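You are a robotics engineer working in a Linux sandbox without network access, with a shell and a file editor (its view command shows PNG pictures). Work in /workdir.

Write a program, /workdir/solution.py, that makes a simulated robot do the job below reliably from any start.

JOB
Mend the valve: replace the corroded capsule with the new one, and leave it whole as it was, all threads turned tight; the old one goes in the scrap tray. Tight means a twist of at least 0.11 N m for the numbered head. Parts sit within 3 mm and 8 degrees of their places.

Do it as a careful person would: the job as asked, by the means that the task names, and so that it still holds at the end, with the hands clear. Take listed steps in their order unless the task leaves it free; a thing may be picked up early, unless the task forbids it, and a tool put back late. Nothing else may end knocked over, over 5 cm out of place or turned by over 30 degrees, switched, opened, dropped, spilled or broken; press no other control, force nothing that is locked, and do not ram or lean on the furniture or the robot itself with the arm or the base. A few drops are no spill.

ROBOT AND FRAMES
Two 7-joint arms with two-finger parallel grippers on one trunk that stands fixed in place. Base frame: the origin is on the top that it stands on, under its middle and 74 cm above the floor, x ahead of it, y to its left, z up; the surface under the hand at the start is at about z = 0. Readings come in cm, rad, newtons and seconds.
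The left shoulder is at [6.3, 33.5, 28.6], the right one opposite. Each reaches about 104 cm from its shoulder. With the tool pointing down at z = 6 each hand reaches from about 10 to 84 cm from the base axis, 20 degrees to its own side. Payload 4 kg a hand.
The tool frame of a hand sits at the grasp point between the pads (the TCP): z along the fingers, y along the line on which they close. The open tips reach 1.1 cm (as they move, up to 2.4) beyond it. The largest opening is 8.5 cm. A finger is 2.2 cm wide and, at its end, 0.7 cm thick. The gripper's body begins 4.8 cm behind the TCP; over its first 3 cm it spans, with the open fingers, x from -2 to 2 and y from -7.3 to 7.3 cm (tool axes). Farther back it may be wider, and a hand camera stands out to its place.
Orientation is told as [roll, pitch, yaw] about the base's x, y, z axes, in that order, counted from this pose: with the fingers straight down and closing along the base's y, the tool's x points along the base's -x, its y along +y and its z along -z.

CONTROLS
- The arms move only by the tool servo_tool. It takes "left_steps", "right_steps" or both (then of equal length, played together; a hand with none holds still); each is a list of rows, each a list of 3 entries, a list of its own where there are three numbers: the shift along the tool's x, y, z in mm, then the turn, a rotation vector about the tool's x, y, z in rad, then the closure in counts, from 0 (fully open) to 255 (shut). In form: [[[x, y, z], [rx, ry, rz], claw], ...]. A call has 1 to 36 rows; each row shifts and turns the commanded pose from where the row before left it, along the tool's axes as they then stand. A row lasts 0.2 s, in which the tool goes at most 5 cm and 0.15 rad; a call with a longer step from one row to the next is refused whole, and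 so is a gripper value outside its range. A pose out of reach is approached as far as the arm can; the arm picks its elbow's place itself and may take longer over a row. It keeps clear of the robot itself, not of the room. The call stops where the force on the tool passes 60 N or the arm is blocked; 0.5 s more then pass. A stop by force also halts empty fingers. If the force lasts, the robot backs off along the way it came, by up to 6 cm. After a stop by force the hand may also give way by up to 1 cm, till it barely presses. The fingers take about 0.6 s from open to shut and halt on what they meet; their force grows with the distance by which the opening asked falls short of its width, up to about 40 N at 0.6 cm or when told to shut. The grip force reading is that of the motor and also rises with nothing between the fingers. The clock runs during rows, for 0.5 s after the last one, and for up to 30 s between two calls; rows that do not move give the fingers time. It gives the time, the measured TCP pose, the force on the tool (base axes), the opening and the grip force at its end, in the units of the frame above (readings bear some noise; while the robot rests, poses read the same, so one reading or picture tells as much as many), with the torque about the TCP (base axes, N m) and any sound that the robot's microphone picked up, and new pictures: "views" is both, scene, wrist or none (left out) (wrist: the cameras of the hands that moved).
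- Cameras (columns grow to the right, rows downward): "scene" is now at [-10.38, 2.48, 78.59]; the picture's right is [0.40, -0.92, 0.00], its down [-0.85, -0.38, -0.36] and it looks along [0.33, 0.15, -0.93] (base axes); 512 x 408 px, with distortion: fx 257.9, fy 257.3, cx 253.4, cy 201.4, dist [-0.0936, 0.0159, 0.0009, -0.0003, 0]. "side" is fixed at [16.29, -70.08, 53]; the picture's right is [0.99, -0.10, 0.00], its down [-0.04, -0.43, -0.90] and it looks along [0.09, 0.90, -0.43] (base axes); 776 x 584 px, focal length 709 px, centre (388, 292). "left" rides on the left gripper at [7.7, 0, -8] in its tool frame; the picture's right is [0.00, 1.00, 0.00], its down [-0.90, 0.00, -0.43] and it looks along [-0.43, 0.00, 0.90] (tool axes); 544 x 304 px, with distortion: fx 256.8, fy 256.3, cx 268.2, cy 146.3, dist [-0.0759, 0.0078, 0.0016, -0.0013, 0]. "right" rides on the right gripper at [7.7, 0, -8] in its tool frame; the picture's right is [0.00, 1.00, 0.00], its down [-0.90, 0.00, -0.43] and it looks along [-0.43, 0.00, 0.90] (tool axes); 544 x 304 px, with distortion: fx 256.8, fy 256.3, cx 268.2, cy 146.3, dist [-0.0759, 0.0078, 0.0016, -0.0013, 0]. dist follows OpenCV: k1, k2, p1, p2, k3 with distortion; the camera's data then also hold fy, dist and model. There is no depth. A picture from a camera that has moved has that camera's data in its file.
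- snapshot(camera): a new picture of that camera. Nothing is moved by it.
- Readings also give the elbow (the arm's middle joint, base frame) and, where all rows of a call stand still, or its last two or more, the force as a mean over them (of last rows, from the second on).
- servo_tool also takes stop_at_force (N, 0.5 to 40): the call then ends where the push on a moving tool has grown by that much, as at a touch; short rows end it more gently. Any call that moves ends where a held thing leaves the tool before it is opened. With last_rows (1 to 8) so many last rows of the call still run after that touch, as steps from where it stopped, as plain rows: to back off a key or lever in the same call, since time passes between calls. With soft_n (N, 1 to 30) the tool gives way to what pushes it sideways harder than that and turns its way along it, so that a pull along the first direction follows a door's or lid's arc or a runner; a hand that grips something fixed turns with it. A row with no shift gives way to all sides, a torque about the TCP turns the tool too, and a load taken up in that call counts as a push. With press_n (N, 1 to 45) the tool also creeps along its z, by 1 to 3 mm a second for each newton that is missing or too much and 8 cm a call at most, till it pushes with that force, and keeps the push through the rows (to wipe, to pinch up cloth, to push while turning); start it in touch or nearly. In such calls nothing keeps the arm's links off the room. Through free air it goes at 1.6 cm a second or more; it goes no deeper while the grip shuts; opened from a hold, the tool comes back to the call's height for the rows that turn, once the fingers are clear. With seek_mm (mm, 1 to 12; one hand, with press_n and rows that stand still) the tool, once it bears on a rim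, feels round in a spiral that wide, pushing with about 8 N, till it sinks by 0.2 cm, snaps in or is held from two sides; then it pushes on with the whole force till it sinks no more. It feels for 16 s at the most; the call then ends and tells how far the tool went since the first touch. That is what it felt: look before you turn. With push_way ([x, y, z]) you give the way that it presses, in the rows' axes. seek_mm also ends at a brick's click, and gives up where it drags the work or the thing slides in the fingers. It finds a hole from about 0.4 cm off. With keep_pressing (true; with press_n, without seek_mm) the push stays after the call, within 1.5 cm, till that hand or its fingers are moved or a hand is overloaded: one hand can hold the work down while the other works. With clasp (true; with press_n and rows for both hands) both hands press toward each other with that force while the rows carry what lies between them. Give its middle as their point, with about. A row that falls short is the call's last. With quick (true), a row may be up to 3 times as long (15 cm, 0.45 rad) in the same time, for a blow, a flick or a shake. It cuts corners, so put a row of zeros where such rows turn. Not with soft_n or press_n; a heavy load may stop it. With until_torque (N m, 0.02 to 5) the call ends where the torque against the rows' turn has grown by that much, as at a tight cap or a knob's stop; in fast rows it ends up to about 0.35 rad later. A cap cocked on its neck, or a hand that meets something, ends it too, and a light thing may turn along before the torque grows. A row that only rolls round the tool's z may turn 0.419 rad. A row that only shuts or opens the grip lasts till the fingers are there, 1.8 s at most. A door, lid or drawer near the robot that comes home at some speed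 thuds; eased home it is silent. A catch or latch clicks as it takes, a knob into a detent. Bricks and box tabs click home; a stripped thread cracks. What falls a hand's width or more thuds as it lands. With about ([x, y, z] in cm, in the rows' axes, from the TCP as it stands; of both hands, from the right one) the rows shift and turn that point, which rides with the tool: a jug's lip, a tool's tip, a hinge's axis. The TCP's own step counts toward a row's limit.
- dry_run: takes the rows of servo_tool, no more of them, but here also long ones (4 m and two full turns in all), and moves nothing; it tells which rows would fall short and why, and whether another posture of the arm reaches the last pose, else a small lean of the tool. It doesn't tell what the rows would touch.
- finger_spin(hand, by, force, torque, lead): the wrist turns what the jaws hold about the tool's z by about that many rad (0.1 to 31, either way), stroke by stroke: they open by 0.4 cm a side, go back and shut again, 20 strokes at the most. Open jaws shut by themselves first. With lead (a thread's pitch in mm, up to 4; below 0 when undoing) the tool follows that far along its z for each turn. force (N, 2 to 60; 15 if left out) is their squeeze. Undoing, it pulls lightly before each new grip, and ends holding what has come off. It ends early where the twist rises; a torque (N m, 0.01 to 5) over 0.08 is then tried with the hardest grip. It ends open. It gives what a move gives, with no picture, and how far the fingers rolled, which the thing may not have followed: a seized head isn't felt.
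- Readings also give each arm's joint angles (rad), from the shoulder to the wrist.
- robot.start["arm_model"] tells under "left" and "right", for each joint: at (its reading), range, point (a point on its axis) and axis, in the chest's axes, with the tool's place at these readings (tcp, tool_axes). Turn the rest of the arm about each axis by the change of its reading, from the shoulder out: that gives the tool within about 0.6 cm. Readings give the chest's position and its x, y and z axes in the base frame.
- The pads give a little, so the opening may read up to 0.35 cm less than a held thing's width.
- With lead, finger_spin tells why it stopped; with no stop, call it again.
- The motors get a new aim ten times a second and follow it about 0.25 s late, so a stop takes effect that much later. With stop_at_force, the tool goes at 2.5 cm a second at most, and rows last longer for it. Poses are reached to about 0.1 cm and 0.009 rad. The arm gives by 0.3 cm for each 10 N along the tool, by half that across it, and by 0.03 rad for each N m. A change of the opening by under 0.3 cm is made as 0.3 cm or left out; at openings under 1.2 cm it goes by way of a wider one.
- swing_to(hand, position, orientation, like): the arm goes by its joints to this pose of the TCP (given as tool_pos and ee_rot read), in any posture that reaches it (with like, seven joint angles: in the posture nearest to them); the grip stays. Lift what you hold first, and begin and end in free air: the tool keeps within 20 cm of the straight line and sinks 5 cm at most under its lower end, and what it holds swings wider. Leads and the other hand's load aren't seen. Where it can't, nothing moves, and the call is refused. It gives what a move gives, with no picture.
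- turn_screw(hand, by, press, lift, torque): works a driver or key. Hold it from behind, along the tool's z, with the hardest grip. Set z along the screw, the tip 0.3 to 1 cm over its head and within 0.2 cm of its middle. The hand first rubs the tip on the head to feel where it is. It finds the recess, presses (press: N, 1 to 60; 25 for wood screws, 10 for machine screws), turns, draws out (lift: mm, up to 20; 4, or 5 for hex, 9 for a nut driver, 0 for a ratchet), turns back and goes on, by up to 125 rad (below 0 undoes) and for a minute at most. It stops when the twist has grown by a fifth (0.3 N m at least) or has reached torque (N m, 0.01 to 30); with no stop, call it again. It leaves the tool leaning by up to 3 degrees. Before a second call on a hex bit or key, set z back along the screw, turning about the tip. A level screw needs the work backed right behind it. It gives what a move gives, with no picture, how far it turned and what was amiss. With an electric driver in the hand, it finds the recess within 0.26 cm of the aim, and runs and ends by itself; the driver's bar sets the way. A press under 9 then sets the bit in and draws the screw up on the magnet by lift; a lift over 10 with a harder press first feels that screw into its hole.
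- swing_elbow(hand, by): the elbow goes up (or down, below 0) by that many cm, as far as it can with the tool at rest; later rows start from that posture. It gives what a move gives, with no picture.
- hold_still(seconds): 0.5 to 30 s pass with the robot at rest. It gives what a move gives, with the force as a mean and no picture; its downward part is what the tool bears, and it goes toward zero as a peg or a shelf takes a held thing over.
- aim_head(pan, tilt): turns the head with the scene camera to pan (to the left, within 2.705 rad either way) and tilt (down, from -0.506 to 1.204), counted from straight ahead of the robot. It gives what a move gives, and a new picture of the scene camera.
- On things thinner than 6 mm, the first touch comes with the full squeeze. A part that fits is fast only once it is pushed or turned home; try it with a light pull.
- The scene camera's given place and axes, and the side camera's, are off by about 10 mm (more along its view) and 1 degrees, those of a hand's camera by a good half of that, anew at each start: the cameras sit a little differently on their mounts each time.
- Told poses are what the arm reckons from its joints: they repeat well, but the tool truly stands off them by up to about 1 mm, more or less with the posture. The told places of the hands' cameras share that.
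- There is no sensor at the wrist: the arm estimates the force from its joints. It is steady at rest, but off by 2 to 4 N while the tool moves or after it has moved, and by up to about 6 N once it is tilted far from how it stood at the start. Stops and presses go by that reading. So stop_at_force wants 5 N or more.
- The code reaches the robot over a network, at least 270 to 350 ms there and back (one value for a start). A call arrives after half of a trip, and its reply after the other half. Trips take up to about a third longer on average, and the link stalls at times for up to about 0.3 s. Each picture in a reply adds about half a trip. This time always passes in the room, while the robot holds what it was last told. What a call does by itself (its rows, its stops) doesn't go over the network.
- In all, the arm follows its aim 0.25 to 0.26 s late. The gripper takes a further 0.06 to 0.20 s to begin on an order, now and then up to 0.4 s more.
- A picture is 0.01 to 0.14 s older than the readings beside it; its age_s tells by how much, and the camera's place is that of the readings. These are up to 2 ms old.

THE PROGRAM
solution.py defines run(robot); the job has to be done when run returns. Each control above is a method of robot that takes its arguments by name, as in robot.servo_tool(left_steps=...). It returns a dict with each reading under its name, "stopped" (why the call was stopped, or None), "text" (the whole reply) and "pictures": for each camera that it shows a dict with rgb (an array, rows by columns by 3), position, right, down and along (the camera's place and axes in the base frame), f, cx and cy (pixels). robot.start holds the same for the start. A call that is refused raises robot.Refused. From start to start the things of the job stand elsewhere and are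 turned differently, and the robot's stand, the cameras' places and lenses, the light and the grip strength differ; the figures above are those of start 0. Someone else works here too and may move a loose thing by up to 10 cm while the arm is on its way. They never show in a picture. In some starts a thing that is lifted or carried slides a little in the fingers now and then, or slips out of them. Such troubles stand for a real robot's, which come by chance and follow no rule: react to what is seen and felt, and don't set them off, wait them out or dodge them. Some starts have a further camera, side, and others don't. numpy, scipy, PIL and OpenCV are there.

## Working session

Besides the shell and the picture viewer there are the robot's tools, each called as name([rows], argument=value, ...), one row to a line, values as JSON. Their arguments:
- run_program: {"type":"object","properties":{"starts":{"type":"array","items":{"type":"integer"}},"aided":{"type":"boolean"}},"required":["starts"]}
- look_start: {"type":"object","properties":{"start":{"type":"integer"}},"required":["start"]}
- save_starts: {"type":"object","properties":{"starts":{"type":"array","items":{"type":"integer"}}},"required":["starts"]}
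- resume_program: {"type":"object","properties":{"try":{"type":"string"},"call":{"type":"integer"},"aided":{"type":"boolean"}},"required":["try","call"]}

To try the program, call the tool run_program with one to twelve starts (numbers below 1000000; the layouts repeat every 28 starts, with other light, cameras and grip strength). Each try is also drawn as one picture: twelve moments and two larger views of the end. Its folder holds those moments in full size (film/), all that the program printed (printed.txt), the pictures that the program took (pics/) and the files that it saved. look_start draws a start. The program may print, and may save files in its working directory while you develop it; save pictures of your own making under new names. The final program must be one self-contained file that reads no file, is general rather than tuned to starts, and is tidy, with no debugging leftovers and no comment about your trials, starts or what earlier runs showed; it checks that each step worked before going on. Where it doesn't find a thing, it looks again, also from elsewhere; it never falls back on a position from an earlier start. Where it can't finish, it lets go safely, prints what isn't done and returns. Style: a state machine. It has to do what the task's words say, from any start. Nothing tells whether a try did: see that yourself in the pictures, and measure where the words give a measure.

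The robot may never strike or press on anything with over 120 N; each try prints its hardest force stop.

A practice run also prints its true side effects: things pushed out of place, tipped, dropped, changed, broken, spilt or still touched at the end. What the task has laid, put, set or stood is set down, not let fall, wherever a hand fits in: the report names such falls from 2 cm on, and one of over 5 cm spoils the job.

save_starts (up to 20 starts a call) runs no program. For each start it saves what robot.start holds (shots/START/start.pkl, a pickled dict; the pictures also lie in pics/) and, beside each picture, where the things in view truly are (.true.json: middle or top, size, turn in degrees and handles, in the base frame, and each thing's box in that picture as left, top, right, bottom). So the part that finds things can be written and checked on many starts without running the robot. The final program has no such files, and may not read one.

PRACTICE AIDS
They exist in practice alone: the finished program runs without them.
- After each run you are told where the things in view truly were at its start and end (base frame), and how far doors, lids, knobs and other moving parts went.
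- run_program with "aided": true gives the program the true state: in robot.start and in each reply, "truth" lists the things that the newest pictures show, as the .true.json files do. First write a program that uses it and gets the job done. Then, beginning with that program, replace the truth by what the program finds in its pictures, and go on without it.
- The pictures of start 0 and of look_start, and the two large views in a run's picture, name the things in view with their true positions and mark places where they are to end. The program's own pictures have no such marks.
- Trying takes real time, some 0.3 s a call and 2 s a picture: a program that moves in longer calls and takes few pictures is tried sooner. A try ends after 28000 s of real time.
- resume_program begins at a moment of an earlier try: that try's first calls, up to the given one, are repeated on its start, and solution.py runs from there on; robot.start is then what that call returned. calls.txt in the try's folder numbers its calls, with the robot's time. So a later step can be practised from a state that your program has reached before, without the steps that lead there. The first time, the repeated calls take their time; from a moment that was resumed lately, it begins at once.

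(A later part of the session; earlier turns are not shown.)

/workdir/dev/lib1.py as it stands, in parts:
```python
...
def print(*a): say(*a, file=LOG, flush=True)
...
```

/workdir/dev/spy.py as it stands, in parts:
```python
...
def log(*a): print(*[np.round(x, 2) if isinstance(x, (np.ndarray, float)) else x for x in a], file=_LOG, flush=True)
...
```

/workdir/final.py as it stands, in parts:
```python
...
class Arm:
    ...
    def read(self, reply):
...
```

```bash
cd /workdir && ls runs | tail -20; ls runs/029* | head -30; cat dev/ev.py; cat dev/spy.py; cat dev/hook.py; cat dev/drop.py; cat dev/mk.sh; cat dev/ed.py
```

```text
026_start5
026_start7
027_start1
027_start10
027_start11
027_start2
027_start3
027_start6
027_start8
027_start9
028_start1
028_start2
028_start3
028_start6
029_start10
029_start11
029_start12
029_start13
029_start8
029_start9
runs/029_start10:
calls.txt
film
film.png
log.txt
pics
printed.txt
rec.jsonl
solution.py

runs/029_start11:
calls.txt
film
film.png
log.txt
pics
printed.txt
rec.jsonl
solution.py

runs/029_start12:
calls.txt
film
film.png
log.txt
pics
printed.txt
rec.jsonl
solution.py

# ev.py run pattern [before] [after] : condensed log round each match
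import sys, re
L = [re.sub(r' +', ' ', l.rstrip()).replace('stopped in row', 'row').replace('[ ', '[') for l in open(f'/workdir/runs/{sys.argv[1]}/log.txt')]
L = [l for i, l in enumerate(L) if 'CHOOSE' not in l and not (l.startswith(' T') and i+1 < len(L) and L[i+1].startswith(' T') and L[i+1].split()[2] == l.split()[2])]
b, a = int(sys.argv[3]), int(sys.argv[4]); last = -1
for i, l in enumerate(L):
    if re.search(sys.argv[2], l) and i > last:
        print('\n'.join(x[:165] for x in L[max(i-b, last+1):i+a+1])); print('--'); last = i+a


# ======== development only
import json as _json
_LOG = open('log.txt', 'w'); _REC = open('rec.jsonl', 'w'); TR = {}; _SEEN = {}
def log(*a): print(*[np.round(x, 2) if isinstance(x, (np.ndarray, float)) else x for x in a], file=_LOG, flush=True)
def C(n): return np.array(TR[n].get('centre', TR[n].get('top')), float)
TN = {GUARD: 'tamper guard', HEAD: 'numbered head', CUP: 'pressure cup', OLD: 'corroded capsule', NEW: 'capsule'}
class Spy:
    def __init__(s, robot):
        s.r = robot; s.start = robot.start; s.Refused = robot.Refused; s.n = 0; s.last = {}; s.note('start', {}, robot.start)
    def note(s, name, k, o):
        s.last.update({a: b for a, b in o.items() if a.startswith(('left_', 'right_'))})
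        for cam, pc in (o.get('pictures') or {}).items():
            _REC.write(_json.dumps(dict(cam=cam, position=list(map(float, pc['position'])), clock=o.get('clock'), truth=o.get('truth'), **s.last))+'\n'); _REC.flush()
        for t in o.get('truth') or []:
            TR[t['name']] = t
            if not any(w in t['name'] for w in ('lead', 'shirt', 'leaflet', 'cloth')) and t['name'] != 'scrap':
                key = (t.get('centre', t.get('top')), t.get('yaw'), t.get('tilt'))
                if _SEEN.get(t['name']) != key: _SEEN[t['name']] = key; log('      T', s.n, t['name'], *key)
        if name == 'servo_tool':
            n = 'left' if 'left_steps' in k else 'right'
            extra = [l[:150] for l in o['text'].split('\n') if not l.startswith(('left_', 'right_', 'chest', 'head pan', 'clock', 'right joints', 'left joints')) and l != o['stopped']]
            if extra or o['stopped'] or VERBOSE:
                log('   #', s.n, n[0], o['clock'], o[n+'_tool_pos'], o[n+'_ee_rot'], 'F', o[n+'_contact_force'], 'Mz', o[n+'_moment'][2], 'w', o[n+'_gripper_width'], (o['stopped'] or '').replace('the force on the tool changed by as much as was asked', 'TOUCH').split(';')[0][:110], extra or '')
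    def __getattr__(s, name):
        def call(**k):
            o = getattr(s.r, name)(**k); s.n += 1; s.note(name, k, o)
            return o
        return call
VERBOSE = False
np.set_printoptions(suppress=True, linewidth=200)
import time as _time, traceback as _tb
def _tp(part):
    t = TR.get(TN[part]); return None if t is None else np.array(t['centre'], float)
def _wrap(cls, name, after):
    f = getattr(cls, name)
    def g(self, *a, **k):
        t0 = _time.process_time(); r = f(self, *a, **k); after(self, r, *a, **k); return r
    setattr(cls, name, g)
def _state(name):
    f = getattr(Job, name)
    def g(self):
        log('==', self.robot.n, name.upper(), self.part.name if self.part else '', self.arm.side, self.arm.reply.get('clock'))
        PATH.append(name[:4] + (':' + self.part.name.split()[0][:3] if self.part and name in ('recover', 'find', 'search') else ''))
        return f(self)
    setattr(Job, name, g)
PATH = []
for _s in State:
    if _s is not State.DONE: _state(_s.name.lower())
def _a(self, r, views, part, around, radius, *f):
    t = _tp(part); s, r = r
    if radius == 30 and len(views) == 1: return
    log('   sight', part.name.split()[0], len(views), radius, float(s), None if r is None else np.r_[r.centre, r.axis], 'err', None if r is None or t is None else r.centre - t, 'tilt', TR.get(TN[part], {}).get('tilt'))
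_wrap(Bench, 'sight', _a)
def _a(self, r, *a):
    t = _tp(self.part)
    log('   held', self.held.centre, self.held.axis, 'err', None if t is None else (self.held_pose().centre - t) @ self.arm.rotation)
_wrap(Job, 'measure_held', _a)
_wrap(Job, 'set_camera_right', lambda self, r, around: log('   cal', self.arm.side, self.arm.mount, self.arm.valve, None if self.arm.valve is None or _tp(GUARD) is None else (self.arm.valve - _tp(GUARD))[:2]))
_wrap(Bench, 'on_valve', lambda self, r, view, part: log('   on_valve', part.name, r))
def _a(self, r, options, least):
    log('   plan', least, None if r is None else np.r_[r.position, self.arm.wrist_at(r.position, r.rotation), yaw_and_pitch(r.rotation)[1], r.gauge, r.play, r.cost, self.bench.hand_room([r], self.part)], 'call', self.robot.n)
_wrap(Job, 'best_grasp', _a)
_rel = Job.release
def _release(self):
    m = self.arm.moment[2]; h = self.held; foot = self.held_pose().centre - [0, 0, self.part.height/2] if h else None
    _rel(self)
    if h: log('   release', foot, 'twist', m - self.arm.moment[2], 'wrist', self.arm.wrist)
Job.release = _release
def run(robot):
    robot = Spy(robot)
    global JOB; JOB = Job(robot)
    try: JOB.run()
    except Exception: print(_tb.format_exc()[-900:])
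    log('END', robot.last.get('clock'), _time.process_time())
    print(' '.join(PATH).replace('choo ', ''))


# ======== development only: deliberate drops
import random as _random
_RNG = _random.Random(); _DROPS = Counter(); _follow = Arm.follow; P_DROP = 0.35
def _dropping(self, poses, step=4.0, angle=0.13, **limits):
    job = JOB
    key = job.part, OLD in job.fitted or job.part is OLD
    carrying = job.held and job.part not in job.fitted and PATH[-1][:4] in ('park', 'scra', 'fit')
    rows = self.rows(poses, step, angle)
    if carrying and self.goal[2] > 20 and len(rows) > 3 and _DROPS[key] < 1 and _RNG.random() < (P_DROP if len(poses) > 1 else .3):
        _DROPS[key] += 1
        k = _RNG.randrange(1, min(len(rows)-1, 30 if len(poses) > 1 else 18))
        rows = rows[:k+2]
        for r in rows[k:]: r[2] = max(0, r[2]-55)
        self.read(self.robot.servo_tool(**{f"{self.side}_steps": rows}))
        self.goal, self.goal_rotation = self.position, self.rotation
        self.opening = self.width
        log('   DROP', job.part.name, self.position); PATH.append('DROP')
        raise Slipped()
    return _follow(self, poses, step, angle, **limits)
Arm.follow = _dropping
#!/bin/sh
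cd /workdir
cat dev/p1_vision.py dev/p2_arm.py dev/p3_space.py dev/p4_job.py > final.py
if [ "$1" = final ]; then cp final.py solution.py; else cat final.py dev/spy.py dev/hook.py $1 > solution.py; fi
python -c "import ast,sys; ast.parse(open('solution.py').read()); print(len(open('final.py').readlines()), 'lines')"
p1, p2, p3, p4 = ('/workdir/dev/'+n for n in ('p1_vision.py', 'p2_arm.py', 'p3_space.py', 'p4_job.py'))
def sub(f, a, b, n=1):
    s = open(f).read(); assert s.count(a) >= 1, (f, a); assert n != 1 or s.count(a) == 1, (f, a, s.count(a)); open(f, 'w').write(s.replace(a, b))
def between(f, a, b, new):
    s = open(f).read(); assert s.count(a) == 1, (f, a, s.count(a)); i = s.index(a); j = s.index(b, i+len(a)); open(f, 'w').write(s[:i]+new+s[j:])
```

```bash
cd /workdir && tail -50 runs/029_start12/log.txt | cut -c1-260; tail -30 runs/029_start12/calls.txt | cut -c1-220
```

```text
      T 327 capsule [9.5, -13.2, 1.8] -103.0 12
   # 327 l 834.2 [11.04, -14.14, 2.47] [-0.004, 1.168, -0.546] F [1.5, -0.8, 2.9] Mz 0.01 w 2.0 stopped in row 6 (left hand): TOUCH 
      T 328 capsule [10.0, -13.4, 1.6] -96.0 0
   release [  9.55 -13.25   0.2 ] twist -0.03 wrist -2.22
   # 330 l 838.6 [12.68, -15.15, 12.73] [-0.001, 1.164, -0.534] F [-0.5, -1.1, 0.3] Mz -0.05 w 3.56  ['left hand out of reach, approached as far as the arm can: row 5 (row 5: joint 6 at its end (1 is at the shoulder); short by 2.3 cm and 0.017 rad)']
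   sight new 1 4 1.56 [ 10.1  -13.49   1.6    0.     0.     1.  ] err [ 0.1  -0.09  0.  ] tilt 0
== 331 CHOOSE new capsule left 838.6
== 331 FIND new capsule left 838.6
== 331 SEARCH new capsule left 838.6
   # 332 l 840.2 [12.91, -15.28, 14.85] [-0.011, 1.154, -0.524] F [0.0, -1.3, 2.0] Mz 0.04 w 3.56  ['left hand out of reach, approached as far as the arm can: row 1 (row 1: joint 6 at its end (1 is at the shoulder); short by 1.0 cm and 0.017 rad)']
   sight new 3 15 1.4 [ 10.05 -13.44   1.6    0.     0.     1.  ] err [ 0.05 -0.04  0.  ] tilt 0
== 338 PICK new capsule left 854.2
   plan -0.1 [ 10.05 -13.44   4.16  -0.8    0.     2.     1.5    0.16   3.35] call 339
   sight new 1 4 1.99 [ 10.08 -13.39   1.6    0.     0.     1.  ] err [0.08 0.01 0.  ] tilt 0
   held [-0.04 -0.    2.48] [-0. -0. -1.] err [-0.07 -0.07  0.  ]
      T 349 capsule [10.1, -13.4, 4.6] -96.0 0
      T 350 capsule [10.1, -13.3, 19.6] -96.0 0
== 350 FIT new capsule left 888.2
      T 351 capsule [22.9, 8.9, 14.0] -66.0 0
      T 352 capsule [23.0, 8.9, 14.0] -66.0 0
   held [-0.04 -0.    2.52] [-0. -0. -1.] err [-0.07  0.03  0.01]
      T 353 capsule [23.0, 8.9, 12.3] -67.0 0
      T 354 capsule [23.0, 8.9, 10.4] -67.0 0
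   # 354 l 896.2 [23.07, 8.94, 12.91] [0.004, 0.003, 1.368] F [-0.6, 0.5, 2.4] Mz 0.21 w 1.96 stopped in row 9 (left hand): TOUCH 
   release [23.07  8.97  8.79] twist 0.0 wrist -0.8
   on_valve new capsule True
== 358 CHOOSE new capsule left 900.5
== 358 FIND pressure cup left 900.5
== 358 SEARCH pressure cup left 900.5
   # 361 l 909.3 [14.0, -20.01, 22.02] [0.004, 0.0, 0.768] F [0.5, -0.2, -0.4] Mz 0.21 w 3.56  ['left hand out of reach, approached as far as the arm can: row 13 (row 13: the arm would meet the other arm; short by 0.0 cm and 0.105 rad)']
   # 362 l 910.4 [14.02, -20.01, 22.0] [0.003, 0.0, 0.766] F [0.5, -0.2, -0.5] Mz 0.2 w 3.56  ['left hand out of reach, approached as far as the arm can: row 1 (row 1: the arm would meet the other arm; short by 0.0 cm and 0.122 rad)']
   # 364 l 912.1 [14.04, -19.99, 22.02] [-0.004, 0.005, 0.777] F [1.0, -0.8, 0.4] Mz 0.12 w 3.56  ['left hand out of reach, approached as far as the arm can: row 2 (row 2: the arm would meet the other arm; short by 0.0 cm and 0.105 rad)']
   # 365 l 917.1 [13.99, -19.97, 21.98] [-0.004, 0.002, 1.031] F [0.6, -0.4, 1.2] Mz 0.09 w 3.56  ['left hand out of reach, approached as far as the arm can: row 3 (row 3: the arm would meet the other arm; short by 0.0 cm and 0.122 rad)']
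   sight pressure 3 15 1.82 [ 10.38 -28.51   0.85   0.     0.     1.  ] err [ 0.08 -0.11 -0.05] tilt 180
== 366 PICK pressure cup left 917.1
   # 367 l 919.2 [14.01, -19.98, 29.78] [-0.004, 0.002, 1.031] F [-0.1, 0.7, 2.2] Mz 0.06 w 3.56  ['left hand out of reach, approached as far as the arm can: row 3 (row 3: the arm would meet the other arm; short by 3.2 cm and 0.0 rad)']
   # 368 l 920.9 [13.99, -20.0, 31.67] [0.002, -0.002, 1.421] F [0.7, -0.3, 0.7] Mz -0.18 w 3.56  ['left hand out of reach, approached as far as the arm can: row 4 (row 4: the arm would meet the other arm; short by 0.3 cm and 0.07 rad)']
   # 370 l 922.4 [13.98, -20.0, 31.63] [0.004, -0.001, 1.419] F [0.6, -0.3, 0.8] Mz -0.18 w 3.56  ['left hand out of reach, approached as far as the arm can: row 1 (row 1: the arm would meet the other arm; short by 1.3 cm and 0.0 rad)']
   # 371 l 923.4 [13.98, -20.0, 31.64] [0.002, 0.0, 1.403] F [-0.4, 0.8, 0.3] Mz -0.15 w 3.56  ['left hand out of reach, approached as far as the arm can: row 1 (row 1: the arm would meet the other arm; short by 0.1 cm and 0.105 rad)']
   # 373 l 924.9 [13.98, -20.0, 31.64] [0.002, 0.0, 1.403] F [-0.4, 0.8, 0.3] Mz -0.16 w 3.56  ['left hand out of reach, approached as far as the arm can: row 1 (row 1: the arm would meet the other arm; short by 1.4 cm and 0.0 rad)']
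   # 374 l 925.9 [13.98, -20.0, 31.63] [0.002, -0.002, 1.403] F [-0.4, 0.8, 0.3] Mz -0.15 w 3.56  ['left hand out of reach, approached as far as the arm can: row 1 (row 1: the arm would meet the other arm; short by 0.1 cm and 0.122 rad)']
   plan -0.1 None call 403
   # 404 l 936.5 [13.99, -20.0, 31.63] [0.002, 0.0, 1.403] F [-0.4, 0.8, 0.3] Mz -0.16 w 3.56  ['left hand out of reach, approached as far as the arm can: row 1 (row 1: the arm would meet the other arm; short by 3.5 cm and 0.0 rad)']
   plan -0.1 None call 417
   plan -1.5 None call 473
   plan -1.5 None call 534
   plan -4 None call 594
   # 595 l 1001.4 [14.02, -19.99, 32.45] [0.004, 0.0, 1.403] F [0.6, 1.1, 1.0] Mz -0.09 w 3.56  ['left hand out of reach, approached as far as the arm can: row 1 (row 1: the arm would meet the other arm; short by 2.3 cm and 0.0 rad)']
   plan -4 None call 656
END None 19.29
628 1016.7 s dry_run
629 1017.0 s dry_run
630 1017.4 s dry_run
631 1017.6 s dry_run
632 1018.0 s dry_run
633 1018.2 s dry_run
634 1018.5 s dry_run
635 1019.0 s dry_run
636 1019.3 s dry_run
637 1019.6 s dry_run
638 1019.9 s dry_run
639 1020.2 s dry_run
640 1020.5 s dry_run
641 1020.8 s dry_run
642 1021.1 s dry_run
643 1021.5 s dry_run
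644 1021.8 s dry_run
645 1022.2 s dry_run
646 1022.5 s dry_run
647 1022.8 s dry_run
648 1023.1 s dry_run
649 1023.4 s dry_run
650 1023.8 s dry_run
651 1024.1 s dry_run
652 1024.4 s dry_run
653 1024.7 s dry_run
654 1025.0 s dry_run
655 1025.3 s dry_run
656 1025.6 s dry_run
657 1027.0 s servo_tool
```

```bash
cd /workdir && awk '/== 33[0-9]/{f=1} f{print} /== 36[5-9]|== 37[0-9]/{exit}' runs/029_start9/log.txt | cut -c1-230 | head -60
```

```text
(no output)
```

```bash
cd /workdir && cat dev/p1_vision.py
```

```text
"""Replace the corroded capsule of the valve. Lengths are in cm and angles in rad, in the base frame."""
import copy
from collections import Counter
from contextlib import suppress
from dataclasses import dataclass
from enum import Enum, auto
from itertools import product

import cv2
import numpy as np
from scipy import ndimage
from scipy.optimize import least_squares
from scipy.spatial.transform import Rotation

AHEAD, LEFT, UP = np.eye(3)


@dataclass(frozen=True)
class Part:
    name: str
    radius: float
    height: float
    bevel: float    # chamfer round the top
    seat: float     # height of its foot when it is fitted to the valve
    rest: float     # height of its foot when it is only set on
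    entry: float    # height below which its foot can meet the valve
    depth: float    # how far the finger tips go past its middle when it stands upright
    tint: str


GUARD = Part("tamper guard", 2.8, 6.0, 0.2, 7.8, 8.1, 13.0, 0.4, "smoke")
HEAD = Part("numbered head", 2.35, 4.2, 0.25, 8.8, 9.7, 12.4, 0.9, "white")
CUP = Part("pressure cup", 1.4, 1.7, 0.05, 10.7, 10.7, 12.0, 0.65, "black")
OLD = Part("corroded capsule", 1.0, 3.2, 0.05, 8.8, 8.8, 10.2, -0.1, "green")
NEW = Part("new capsule", 1.0, 3.2, 0.05, 8.8, 8.8, 10.2, -0.1, "copper")
THREAD_LEAD = 0.3 / (2 * np.pi)
TRAY_SIDES, TRAY_RIM, TRAY_FLOOR = np.array([8.5, 11.0]), 2.2, 0.4


@dataclass
class Pose:
    """Middle of a part, and its axis from foot to top."""
    centre: np.ndarray
    axis: np.ndarray

    @property
    def lying(self):
        return bool(abs(self.axis[2]) < 0.5)


# ---------------------------------------------------------------- geometry

def unit(v):
    return v / np.maximum(np.linalg.norm(v, axis=-1, keepdims=True), 1e-9)


def turn(vector):
    return Rotation.from_rotvec(vector).as_matrix()


def level(heading):
    return np.stack([np.cos(heading), np.sin(heading), np.zeros_like(heading)], -1)


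def across(axis):
    """Two unit vectors square to the axis and to each other."""
    u = unit(np.cross(axis, [0.53, 0.81, 0.25]))
    return u, np.cross(axis, u)


def grid(*ranges):
    return np.stack(np.meshgrid(*ranges, indexing="ij"), -1).reshape(-1, len(ranges))


def drum(centre, radius, height, axis=UP):
    """Points round both ends of a cylinder."""
    u, v = across(axis)
    rim = radius * level(np.arange(24) * np.pi / 12) @ np.array([u, v, axis])
    return np.vstack([centre + rim + axis * height / 2, centre + rim - axis * height / 2])


def standing(part, spot, foot=0.0):
    return Pose(np.array([spot[0], spot[1], foot + part.height / 2]), UP)


def half_height(part, axis):
    """How high the part's middle is over its lowest point."""
    return part.radius * np.hypot(*axis[:2]) + part.height / 2 * abs(axis[2])


def tip_length(width):
    """How far the finger tips reach beyond the TCP at this opening."""
    sine = 0.651 - (8.5 - width) / 11.43
    return 1.1 + 5.715 * (np.sqrt(1 - sine ** 2) - 0.759)


def highest(scored):
    return max(scored, key=lambda entry: entry[0])


def ramp(x, zero, one):
    return np.clip((x - zero) / (one - zero), 0, 1).astype(np.float32)


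# ---------------------------------------------------------------- pictures

class View:
    """A picture with its camera, its colours sorted into tints, and a mask of what is hidden."""

    def __init__(self, picture, mount=np.zeros(6)):
        self.picture = picture
        self.rgb = cv2.GaussianBlur(np.asarray(picture["rgb"], np.float32)[..., :3], (0, 0), 0.7)
        self.clear = np.ones(self.rgb.shape[:2], np.float32)
        self.focal = np.array([picture["f"], picture.get("fy", picture["f"])])
        self.remount(mount)
        self.tints = self.sort_colours()

    def remount(self, mount):
        """Correct the told camera by a shift and a turn in its own axes."""
        told = self.picture
        axes = np.array([told["right"], told["down"], told["along"]], float)
        self.origin = np.array(told["position"], float) + mount[:3] @ axes
        self.axes = turn(mount[3:6]) @ axes

    def sort_colours(self):
        """Membership from 0 to 1 in each tint, judged against the colour of the wooden top."""
        log = np.log(self.rgb + 4)
        colour = np.stack([log[..., 0] - log[..., 1], log[..., 1] - log[..., 2], log[..., 1]])
        wooden = (abs(colour[0] - 0.28) < 0.2) & (abs(colour[1] - 0.6) < 0.38) & (self.rgb[..., 0] > 100)
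        wood = np.median(colour[:, wooden], 1) if wooden.any() else np.array([0.25, 0.45, 5.0])
        red, yellow, light = colour - wood[:, None, None]
        rust = red + 0.15 * np.clip(light, -0.7, 1)
        dusk = ramp(light + 1.2 * yellow, -0.6, -1.0)    # darker than wood in shadow, which turns yellower
        woody = ramp(yellow, -0.26, -0.16) * ramp(yellow + 0.6 * light, 0.45, 0.25)
        bluish = ramp(yellow, -0.6, -0.8)
        pale = ramp(yellow, -0.14, -0.24) * ramp(yellow, -0.8, -0.65)
        white = pale * ramp(red, -0.04, -0.1) * ramp(red, -0.42, -0.34) * ramp(light, -0.55, -0.2)
        dull = np.maximum(ramp(rust, -0.03, -0.08), ramp(light, -0.3, -0.55) * ramp(rust, 0.07, 0.02))
        return {
            "wood": woody * ramp(abs(rust), 0.11, 0.06) * ramp(light, -0.85, -0.6),
            "purple": bluish * ramp(red, -0.1, 0.05),
            "ground": woody * ramp(abs(rust), 0.14, 0.08) * (1 - dusk) + bluish * ramp(red, -0.1, 0.05),
            "copper": ramp(rust, 0.11, 0.2) * ramp(yellow, -0.2, 0.0),
            "white": np.maximum(white, ndimage.binary_erosion(ndimage.binary_fill_holes(white > 0.4))),
            "black": dusk * ramp(red, 0.34, 0.24) * ramp(yellow, -0.85, -0.7),
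            "smoke": dull * ramp(light, 0.25, 0.05) * ramp(light, -1.7, -1.3) * (1 - bluish)
            + bluish * ramp(light - 0.7 * yellow + 0.5 * red, -0.5, -0.75),
            "green": ramp(cv2.GaussianBlur(red, (0, 0), 1.0), -0.15, -0.25) * ramp(yellow, -0.7, -0.5),
        }

    def project(self, points):
        local = (np.asarray(points, float) - self.origin) @ self.axes.T
        x, y = (np.clip(local[..., i] / np.maximum(local[..., 2], 1e-3), -2, 2) for i in (0, 1))
        k1, k2, p1, p2, k3 = self.picture.get("dist", np.zeros(5))
        r2 = x * x + y * y
        gain = 1 + r2 * (k1 + r2 * (k2 + r2 * k3))
        bent = np.stack([x * gain + 2 * p1 * x * y + p2 * (r2 + 2 * x * x),
                         y * gain + 2 * p2 * x * y + p1 * (r2 + 2 * y * y)], -1)
        return bent * self.focal + [self.picture["cx"], self.picture["cy"]]

    @staticmethod
    def sample(image, pixels):
        """Values of the image at the pixels; zero outside it."""
        flat = pixels.reshape(-1, 2).astype(np.float32)
        padded = np.resize(flat, (len(flat) // 1024 + 1, 1024, 2))
        values = cv2.remap(image, padded, None, cv2.INTER_LINEAR)
        return values.reshape(-1, *image.shape[2:])[:len(flat)].reshape(pixels.shape[:-1] + image.shape[2:])

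    def share(self, tint, points):
        """How much of the tint shows at the points in sight, and how many of them are in sight."""
        pixels = self.project(points)
        clear = self.sample(self.clear, pixels)
        return (self.sample(self.tints[tint], pixels) * clear).sum(-1) / np.maximum(clear.sum(-1), 1), clear.mean(-1)

    def without(self, things):
        """This view with convex things masked out, each given by the points that span it."""
        view = copy.copy(self)
        view.clear = self.clear.copy()
        for points in things:
            points = points[(points - self.origin) @ self.axes[2] > 0.3]
            if len(points) > 2:
                cv2.fillConvexPoly(view.clear, cv2.convexHull(np.round(self.project(points)).astype(np.int32)), 0)
        return view


def blob_scores(view, part, centres, axis):
    """For each centre, how well the part's tint fills its silhouette and gives way to the ground round it,
    and how well the place is in sight."""
    u, v = across(unit(centres - view.origin))
    ways = level(np.arange(16) * np.pi / 8)
    ways = ways[:, :1] * u[:, None] + ways[:, 1:2] * v[:, None]
    along = (ways @ axis)[..., None]
    rim = np.sign(along) * axis * part.height / 2 + part.radius * unit(ways - along * axis)
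    rim, ways = (np.concatenate([a, (a + np.roll(a, 1, 1)) / 2], 1) for a in (rim, ways))
    inside, seen = view.share(part.tint, centres[:, None] + np.concatenate([0.4 * rim[:, :16], 0.82 * rim], 1))
    outside, seen_round = view.share(part.tint, centres[:, None] + rim + (0.25 + 0.1 * part.radius) * ways)
    ground, _ = view.share("ground", centres[:, None] + rim + 0.9 * ways)
    return (inside - outside) * ramp(ground, 0.1, 0.4), ramp(seen, 0.45, 0.7) * ramp(seen_round, 0.2, 0.4)


def best_blob(views, part, centres, axes, doubt=lambda centres: 0):
    """The best of the given centres and axes, as (score, pose)."""
    hints = [view.sample(cv2.blur(view.tints[part.tint] * view.clear, (5, 5)), view.project(centres)) for view in views]
    centres = centres[np.max(hints, 0) > 0.3]
    found = [(0.0, None)]
    for axis in axes if len(centres) else ():
        scores, weights = np.swapaxes([blob_scores(view, part, centres, axis) for view in views], 0, 1)
        count = np.maximum(weights.sum(0), 1) + 0.1 * (1 - weights).sum(0)
        scores = (scores * weights).sum(0) / count - doubt(centres)
        found.append((scores.max(), Pose(centres[scores.argmax()], axis)))
    return highest(found)


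def outline(part, pose, eye):
    """Points of the part's silhouette, relative to its middle, with their outward normals."""
    axis = pose.axis
    height = (eye - pose.centre) @ axis
    u = eye - pose.centre - height * axis
    grazing = np.arccos(min(1.0, part.radius / max(np.linalg.norm(u), 1e-6)))
    u = unit(u)
    frame = np.array([u, np.cross(axis, u), axis])
    angles = (np.arange(48) - 23.5) * np.pi / 24
    near = np.where((abs(angles) > grazing) == (height > 0), 1.0, -1.0)[:, None]
    radial = level(angles) @ frame
    sight = unit(pose.centre + part.radius * radial + near * axis * part.height / 2 - eye)
    normal = unit(np.cross(np.cross(axis, radial), sight))
    normal *= np.sign(np.sum(normal * (radial + near * axis), 1))[:, None]
    steep = (np.sum(normal * radial, 1) > normal @ axis)[:, None]
    inset = (near > 0) * part.bevel * np.where(steep, axis, radial)
    points = [part.radius * radial + near * axis * part.height / 2 - inset]
    normals = [normal]
    for side in level(np.array([-grazing, grazing])) @ frame if grazing > 0.3 else ():
        steps = np.linspace(-0.4, 0.4, 8)[:, None]
        points.append(part.radius * side + steps * part.height * axis)
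        normals.append(np.tile(side, (8, 1)))
    return np.vstack(points), np.vstack(normals)


def find_edges(view, tint, points, normals, reach):
    """The edge of a tinted thing near each outline point: pixels, outward directions and weights."""
    pixels = view.project(points)
    sight = unit(points - view.origin)
    tangent = unit(view.project(points + 0.01 * np.cross(sight, normals)) - pixels)
    outward = tangent[:, ::-1] * [1, -1]
    outward *= np.sign(np.sum(outward * (view.project(points + 0.01 * normals) - pixels), 1))[:, None]
    steps = np.arange(-reach - 2, reach + 2.1, 0.25)
    lines = pixels[:, None] + steps[:, None] * outward[:, None]
    colour, member, clear = (view.sample(a, lines) for a in (view.rgb, view.tints[tint], view.clear))
    slope = np.linalg.norm(colour[:, 10:-6] - colour[:, 6:-10], axis=-1)
    steps = steps[8:-8]
    belief = (slope * (0.1 + member[:, :-16]) * (1.1 - member[:, 16:]) * clear[:, :-16] * clear[:, 16:]
              * np.exp(-0.5 * (steps / reach) ** 2))
    mass = slope ** 3 * np.exp(-0.5 * (steps - steps[belief.argmax(1), None]) ** 2) + 1e-9
    offset = (mass * steps).sum(1) / mass.sum(1)
    return pixels + offset[:, None] * outward, outward, np.minimum(belief.max(1) / 10, 1)


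def edge_errors(view, points, edges):
    pixels, outward, _ = edges
    return np.sum((view.project(points) - pixels) * outward, 1)


def softened(errors, weights):
    """Residuals for least squares in which a stray edge counts little."""
    return 0.5 * np.sign(errors) * np.sqrt(weights * np.log1p((errors / 0.7) ** 2))


def fit_pose(views, part, pose, shifts, turns=()):
    """Move the pose onto the edges in the pictures. Each of the shifts and turns is one freedom,
    as long as its likely error. Returns the share of the outline that fits, and the pose."""
    ways = np.zeros((len(shifts) + len(turns), 6))
    ways[:len(shifts), :3] = shifts
    ways[len(shifts):, 3:] = np.reshape(turns, (-1, 3))

    def moved(x):
        step = x @ ways
        return pose.centre + step[:3], turn(step[3:])

    def errors(x):
        centre, spin = moved(x)
        return np.concatenate([edge_errors(view, centre + body @ spin.T, edges) * 2 / reach
                               for view, body, edges, reach in sights])

    x = np.zeros(len(ways))
    for span, least in ((0.35, 3.0), (0.15, 2.0), (0.0, 2.0)):
        (centre, spin), sights = moved(x), []
        for view in views:
            reach = max(span * view.focal[0] / np.linalg.norm(centre - view.origin), least)
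            points, normals = outline(part, Pose(centre, spin @ pose.axis), view.origin)
            sights.append((view, points @ spin, find_edges(view, part.tint, centre + points, normals, reach), reach))
        weights = np.concatenate([edges[2] for _, _, edges, _ in sights])
        x = least_squares(lambda x: np.r_[softened(errors(x), weights), x], x, ftol=1e-4).x
    centre, spin = moved(x)
    seen = sum(view.sample(view.clear, edges[0]).sum() for view, _, edges, _ in sights)
    return np.sum(weights * (abs(errors(x)) < 1.2)) / max(seen, 20), Pose(centre, spin @ pose.axis)


def closed_top(view, part, pose):
    """Above zero if the axis seems to point to the part's closed end, below zero if to its open one."""
    side = np.sign((view.origin - pose.centre) @ pose.axis)
    near = side * pose.axis
    face = pose.centre + near * part.height / 2
    sight = unit(view.origin - face)
    if part is GUARD:
        # Less of the wood's colour comes through its closed end than through one wall.
        crescent = face - unit(sight - (sight @ near) * near) * 0.65 * part.radius
        pixels = view.project([drum(pose.centre * [1, 1, 0], 5.2, 0), drum(crescent, 0.7, 0, near)])
        mix, even = [1, 0, -0.75], 1.8
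    else:
        # An open end shows a bore that is darker than its rim.
        pixels = view.project([drum(face, share * part.radius, 0, near) for share in (0.4, 0.88)])
        mix, even = [0, 1, 0], 0.88 if part is HEAD else 0.62
    first, second = np.maximum(np.median(view.sample(view.rgb, pixels) @ mix, 1), 0) + 4
    weight = ramp(sight @ near, 0.05, 0.35) * ramp(view.sample(view.clear, pixels[1]).mean(), 0.7, 1.0)
    return side * weight * np.clip(np.log(first / second / even), -0.3, 0.3)


def find_guard(view, around, radius, step):
    """The fitted guard within a radius of a spot, as (score, pose)."""
    span = np.arange(-radius, radius, step)
    middle = standing(GUARD, around, GUARD.seat).centre
    return best_blob([view], GUARD, middle + grid(span, span, [-1.0, 0.0, 1.0]), [UP])


def find_tray(view):
    """The purple tray with its long side as the axis, or None unless it shows whole."""
    xs, ys = np.arange(-15, 60, 0.25), np.arange(-55, 55, 0.25)
    cells = grid(xs, ys, [1.6])
    purple = view.sample(view.tints["purple"] * view.clear, view.project(cells)) > 0.5
    labels = ndimage.label(purple.reshape(len(xs), -1))[0].ravel()
    for label in np.flatnonzero(np.bincount(labels)[1:] > 1000) + 1:
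        middle, sides, angle = cv2.minAreaRect(cells[labels == label, :2].astype(np.float32))
        middle = np.r_[middle, 0.0]
        if np.allclose(sorted(sides), TRAY_SIDES, atol=1.2) and view.share("wood", drum(middle, 8.0, 0))[0] > 0.3:
            return Pose(middle, level(np.radians(angle + 90 * (sides[1] > sides[0]))))
    return None


def calibrate(views, around):
    """The camera's mount error and the valve's axis, from views of the fitted guard.
    Returns them with the typical misfit in pixels."""
    guess = np.r_[np.zeros(6), around[:2], 0.0]
    doubt = np.array([0.6] * 3 + [0.01] * 3 + [5, 5, 0.5])
    poses = [find_guard(view, around, 3.0, 0.25)[1] for view in views]
    pairs = [(view, fit_pose([view], GUARD, pose, np.eye(3))[1]) for view, pose in zip(views, poses) if pose]
    x = guess
    for _ in range(3):
        sights = []
        for view, pose in pairs:
            points, normals = outline(GUARD, pose, view.origin)
            upper = points[:, 2] > -GUARD.height * 0.45
            edges = find_edges(view, GUARD.tint, pose.centre + points[upper], normals[upper], 2.0)
            sights.append((view, points[upper], edges))

        def errors(x):
            for view, points, edges in sights:
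                view.remount(x[:6])
                yield edge_errors(view, standing(GUARD, x[6:8], GUARD.seat).centre + points, edges) - x[8]

        weights = np.concatenate([edges[2] for _, _, edges in sights])
        x = least_squares(lambda x: np.r_[softened(np.concatenate(list(errors(x))), weights), (x - guess) / doubt],
                          x, x_scale=doubt).x
        misfit = np.median(abs(np.concatenate(list(errors(x)))))
        pairs = [(view, standing(GUARD, x[6:8], GUARD.seat)) for view, _ in pairs]
    return x[:6], np.r_[x[6:8], 0.0], misfit
```

```bash
cd /workdir && grep -n "PARK\|DROP" runs/029_start9/log.txt | cut -c1-120; python - <<'E'
import re
L=open('/workdir/runs/029_start9/log.txt').read().split('\n')
i=[k for k,l in enumerate(L) if l.startswith('== 341')]
print(i)
if i:
    print('\n'.join(re.sub(' +',' ',l)[:210] for l in L[i[0]-8:i[0]+45]))
E
```

```text
14:== 47 PARK tamper guard right 132.3
52:== 95 PARK numbered head right 272.5
61:== 102 PARK numbered head right 289.4
66:   DROP numbered head [18.03 21.13 21.9 ]
85:== 131 PARK pressure cup right 354.9
89:   DROP pressure cup [21.95 20.01 21.92]
141:== 220 PARK pressure cup right 554.0
164:== 258 PARK pressure cup right 643.3
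207:== 313 PARK numbered head right 774.2
211:   DROP numbered head [18.31 22.98 21.95]
227:== 341 PARK numbered head right 842.3
236:== 345 PARK numbered head right 849.8
245:== 349 PARK numbered head right 855.0
256:== 355 PARK numbered head right 868.1
264:== 359 PARK numbered head right 873.2
305:== 389 PARK numbered head left 957.7
[226]
 sight numbered 3 15 1.68 [17.04 22.57 2.1 0. 0. 1. ] err [ 0.04 -0.03 0. ] tilt 180
== 329 PICK numbered head right 808.9
 plan -0.1 [17.04 22.57 3.38 0. 0. 4.7 1.5 15.22 2.6 ] call 330
 sight numbered 1 4 2.0 [17. 22.45 2.1 0. 0. -1. ] err [ 0. -0.15 0. ] tilt 180
 T 338 numbered head [16.9, 22.6, 2.1] -2.0 180
 held [-0.02 -0. 1.22] [ 0. -0. 1.] err [-0.17 0.08 0. ]
 T 340 numbered head [17.0, 22.5, 5.1] -2.0 180
 T 341 numbered head [16.9, 22.6, 20.8] -2.0 180
== 341 PARK numbered head right 842.3
 T 342 numbered head [16.9, 22.6, 20.7] -2.0 180
 plan -0.5 [32.53 11. 3.41 1.02 1.2 4.7 1.5 13.92 3.83] call 342
 T 343 numbered head [31.2, 12.9, 21.6] 29.0 117
 # 343 r 847.4 [31.71, 11.79, 22.02] [0.017, 1.106, -1.126] F [3.8, -1.1, 3.8] Mz 0.22 w 4.6 stopped in row 18 (right hand): the arm was blocked (upper arm on something outside) ['the right upper arm leant on s
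 T 344 numbered head [31.8, 11.2, 22.6] 29.0 117
 # 344 r 848.8 [32.38, 10.12, 22.96] [0.019, 1.105, -1.126] F [4.4, -0.1, 1.8] Mz 0.33 w 4.6 ['the right upper arm leant on something, up to 5 N', 'stops so far: 1']
 T 345 numbered head [31.8, 11.2, 22.5] 29.0 117
 # 345 r 849.8 [32.36, 10.15, 22.93] [0.016, 1.105, -1.127] F [4.5, 0.0, 1.8] Mz 0.33 w 4.6 ['stops so far: 1']
== 345 PARK numbered head right 849.8
 T 346 numbered head [31.8, 11.2, 22.6] 29.0 117
 plan -0.5 [28.63 16.06 3.41 1.02 1.2 4.7 1.5 13.91 2. ] call 346
 T 347 numbered head [32.3, 12.0, 22.6] 30.0 116
 # 347 r 852.9 [32.82, 10.91, 22.91] [0.021, 1.117, -1.108] F [3.6, -2.0, 3.0] Mz 0.11 w 4.6 stopped in row 4 (right hand): the arm was blocked (upper arm on something outside) ['the right upper arm leant on so
 T 348 numbered head [33.0, 10.4, 23.4] 29.0 116
 # 348 r 854.0 [33.57, 9.26, 23.82] [0.019, 1.119, -1.108] F [3.1, -1.0, 2.1] Mz 0.14 w 4.6 ['hardest press of base, trunk or arm so far: 67 N', 'stops so far: 2']
 T 349 numbered head [33.0, 10.4, 23.4] 30.0 116
 # 349 r 855.0 [33.54, 9.27, 23.84] [0.021, 1.117, -1.107] F [3.1, -1.1, 2.0] Mz 0.12 w 4.6 ['hardest press of base, trunk or arm so far: 67 N', 'stops so far: 2']
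== 349 PARK numbered head right 855.0
 plan -0.5 [40.12 5.88 3.41 0.82 1.2 4.7 1.5 14.59 2.1 ] call 350
 T 351 numbered head [40.0, 7.1, 21.7] 9.0 111
 # 351 r 857.7 [40.13, 5.87, 22.01] [-0.002, 1.199, -1.468] F [3.7, -2.1, 3.7] Mz 0.3 w 4.6 ['hardest press of base, trunk or arm so far: 67 N', 'stops so far: 2']
 held [ 0.08 -0. 1.18] [ 0. -0. 1.] err [-0.09 0. -0.08]
 T 353 numbered head [40.3, 7.1, 8.6] 10.0 112
 # 353 r 864.9 [40.41, 5.86, 8.89] [0.064, 1.187, -1.398] F [2.7, -0.7, 2.9] Mz 0.23 w 4.6 stopped in row 30 (right hand): the arm was blocked (forearm on something outside) ['the right forearm leant on somethi
 T 354 numbered head [40.1, 5.8, 9.6] 11.0 112
 # 354 r 866.3 [40.25, 4.55, 9.93] [0.089, 1.183, -1.361] F [4.3, -1.5, 1.8] Mz 0.35 w 4.6 ['the right forearm leant on something, up to 52 N', 'hardest press of base, trunk or arm so far: 67 N', 'stops so far:
 T 355 numbered head [40.0, 5.4, 21.6] 10.0 112
 # 355 r 868.1 [40.2, 4.16, 21.94] [0.054, 1.187, -1.408] F [3.7, -1.6, 2.9] Mz 0.25 w 4.6 ['the right forearm leant on something, up to 52 N', 'hardest press of base, trunk or arm so far: 67 N', 'stops so far:
== 355 PARK numbered head right 868.1
 plan -0.5 [19.8 24.2 3.31 1.02 1.2 4.7 1.5 15.39 2.1 ] call 356
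 T 357 numbered head [32.6, 15.0, 21.3] 27.0 113
 # 357 r 871.1 [33.16, 13.86, 21.61] [0.072, 1.173, -1.1] F [3.6, -1.2, 3.1] Mz 0.16 w 4.6 stopped in row 7 (right hand): the arm was blocked ['the right upper arm leant on something, up to 40 N', 'hardest pres
 T 358 numbered head [33.4, 13.3, 22.1] 27.0 112
 # 358 r 872.3 [33.88, 12.18, 22.43] [0.068, 1.176, -1.103] F [4.8, 0.1, 2.0] Mz 0.36 w 4.6 ['the right upper arm leant on something, up to 13 N', 'hardest press of base, trunk or arm so far: 67 N', 'stops so f
 T 359 numbered head [33.3, 13.3, 22.1] 27.0 113
 # 359 r 873.2 [33.87, 12.16, 22.4] [0.07, 1.175, -1.101] F [4.4, 0.1, 2.4] Mz 0.31 w 4.6 ['hardest press of base, trunk or arm so far: 67 N', 'stops so far: 4']
== 359 PARK numbered head right 873.2
 T 360 numbered head [33.4, 13.3, 22.1] 27.0 113
 plan -0.5 [43.13 -0.28 3.31 -1.42 1.2 4.7 1.5 15.91 2.46] call 360
 T 361 numbered head [44.0, -1.1, 21.6] -126.0 111
 # 361 r 881.3 [43.09, -0.31, 21.92] [0.01, 1.199, 2.463] F [-0.1, -3.3, 3.7] Mz 0.71 w 4.6 ['hardest press of base, trunk or arm so far: 67 N', 'stops so far: 4']
 T 362 numbered head [44.1, -1.1, 21.7] -126.0 111
 held [0.13 0. 1.16] [ 0. -0. 1.] err [-0.13 0.03 -0.11]
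 T 363 numbered head [44.1, -1.1, 3.9] -126.0 111
```

```bash
cd /workdir && grep -n "leant" runs/*/log.txt | awk -F: '{print $1}' | sort | uniq -c; grep "leant" runs/029_start9/log.txt | head -3 | cut -c1-420; python - <<'E'
import json
for l in open('/workdir/runs/029_start9/rec.jsonl'):
    r=json.loads(l)
    if r['clock'] and 835<r['clock']<900: print(r['clock'], r['cam'], r['right_tool_pos'], r['right_ee_rot'], r['right_elbow'], r['right_joint angles'])
E
ls runs/029_start9/film; cat runs/029_start9/printed.txt | cut -c1-600
```

```text
      8 runs/029_start9/log.txt
   # 343 r 847.4 [31.71, 11.79, 22.02] [0.017, 1.106, -1.126] F [3.8, -1.1, 3.8] Mz 0.22 w 4.6 stopped in row 18 (right hand): the arm was blocked (upper arm on something outside) ['the right upper arm leant on something, up to 32 N', 'stops so far: 1']
   # 344 r 848.8 [32.38, 10.12, 22.96] [0.019, 1.105, -1.126] F [4.4, -0.1, 1.8] Mz 0.33 w 4.6  ['the right upper arm leant on something, up to 5 N', 'stops so far: 1']
   # 347 r 852.9 [32.82, 10.91, 22.91] [0.021, 1.117, -1.108] F [3.6, -2.0, 3.0] Mz 0.11 w 4.6 stopped in row 4 (right hand): the arm was blocked (upper arm on something outside) ['the right upper arm leant on something, up to 68 N', 'hardest press of base, trunk or arm so far: 67 N', 'stops so far: 2']
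00_0s.png
01_33s.png
02_87s.png
03_144s.png
04_210s.png
05_306s.png
06_433s.png
07_594s.png
08_822s.png
09_966s.png
10_1135s.png
11_1286s.png
The valve is mended, and the corroded capsule is in the scrap tray.
surv take park take unsc park park DROP reco:num find:num sear:num sear:num take park DROP reco:pre find:pre sear:pre sear:pre take reco:cor take scra find:new pick fit find:pre sear:pre pick park reco:pre find:pre sear:pre sear:pre pick park find:pre sear:pre pick fit find:num sear:num pick park DROP reco:num find:num sear:num pick park park park park park find:num sear:num pick park find:num sear:num pick fit scre find:tam pick sear:tam pick fit snap insp
```

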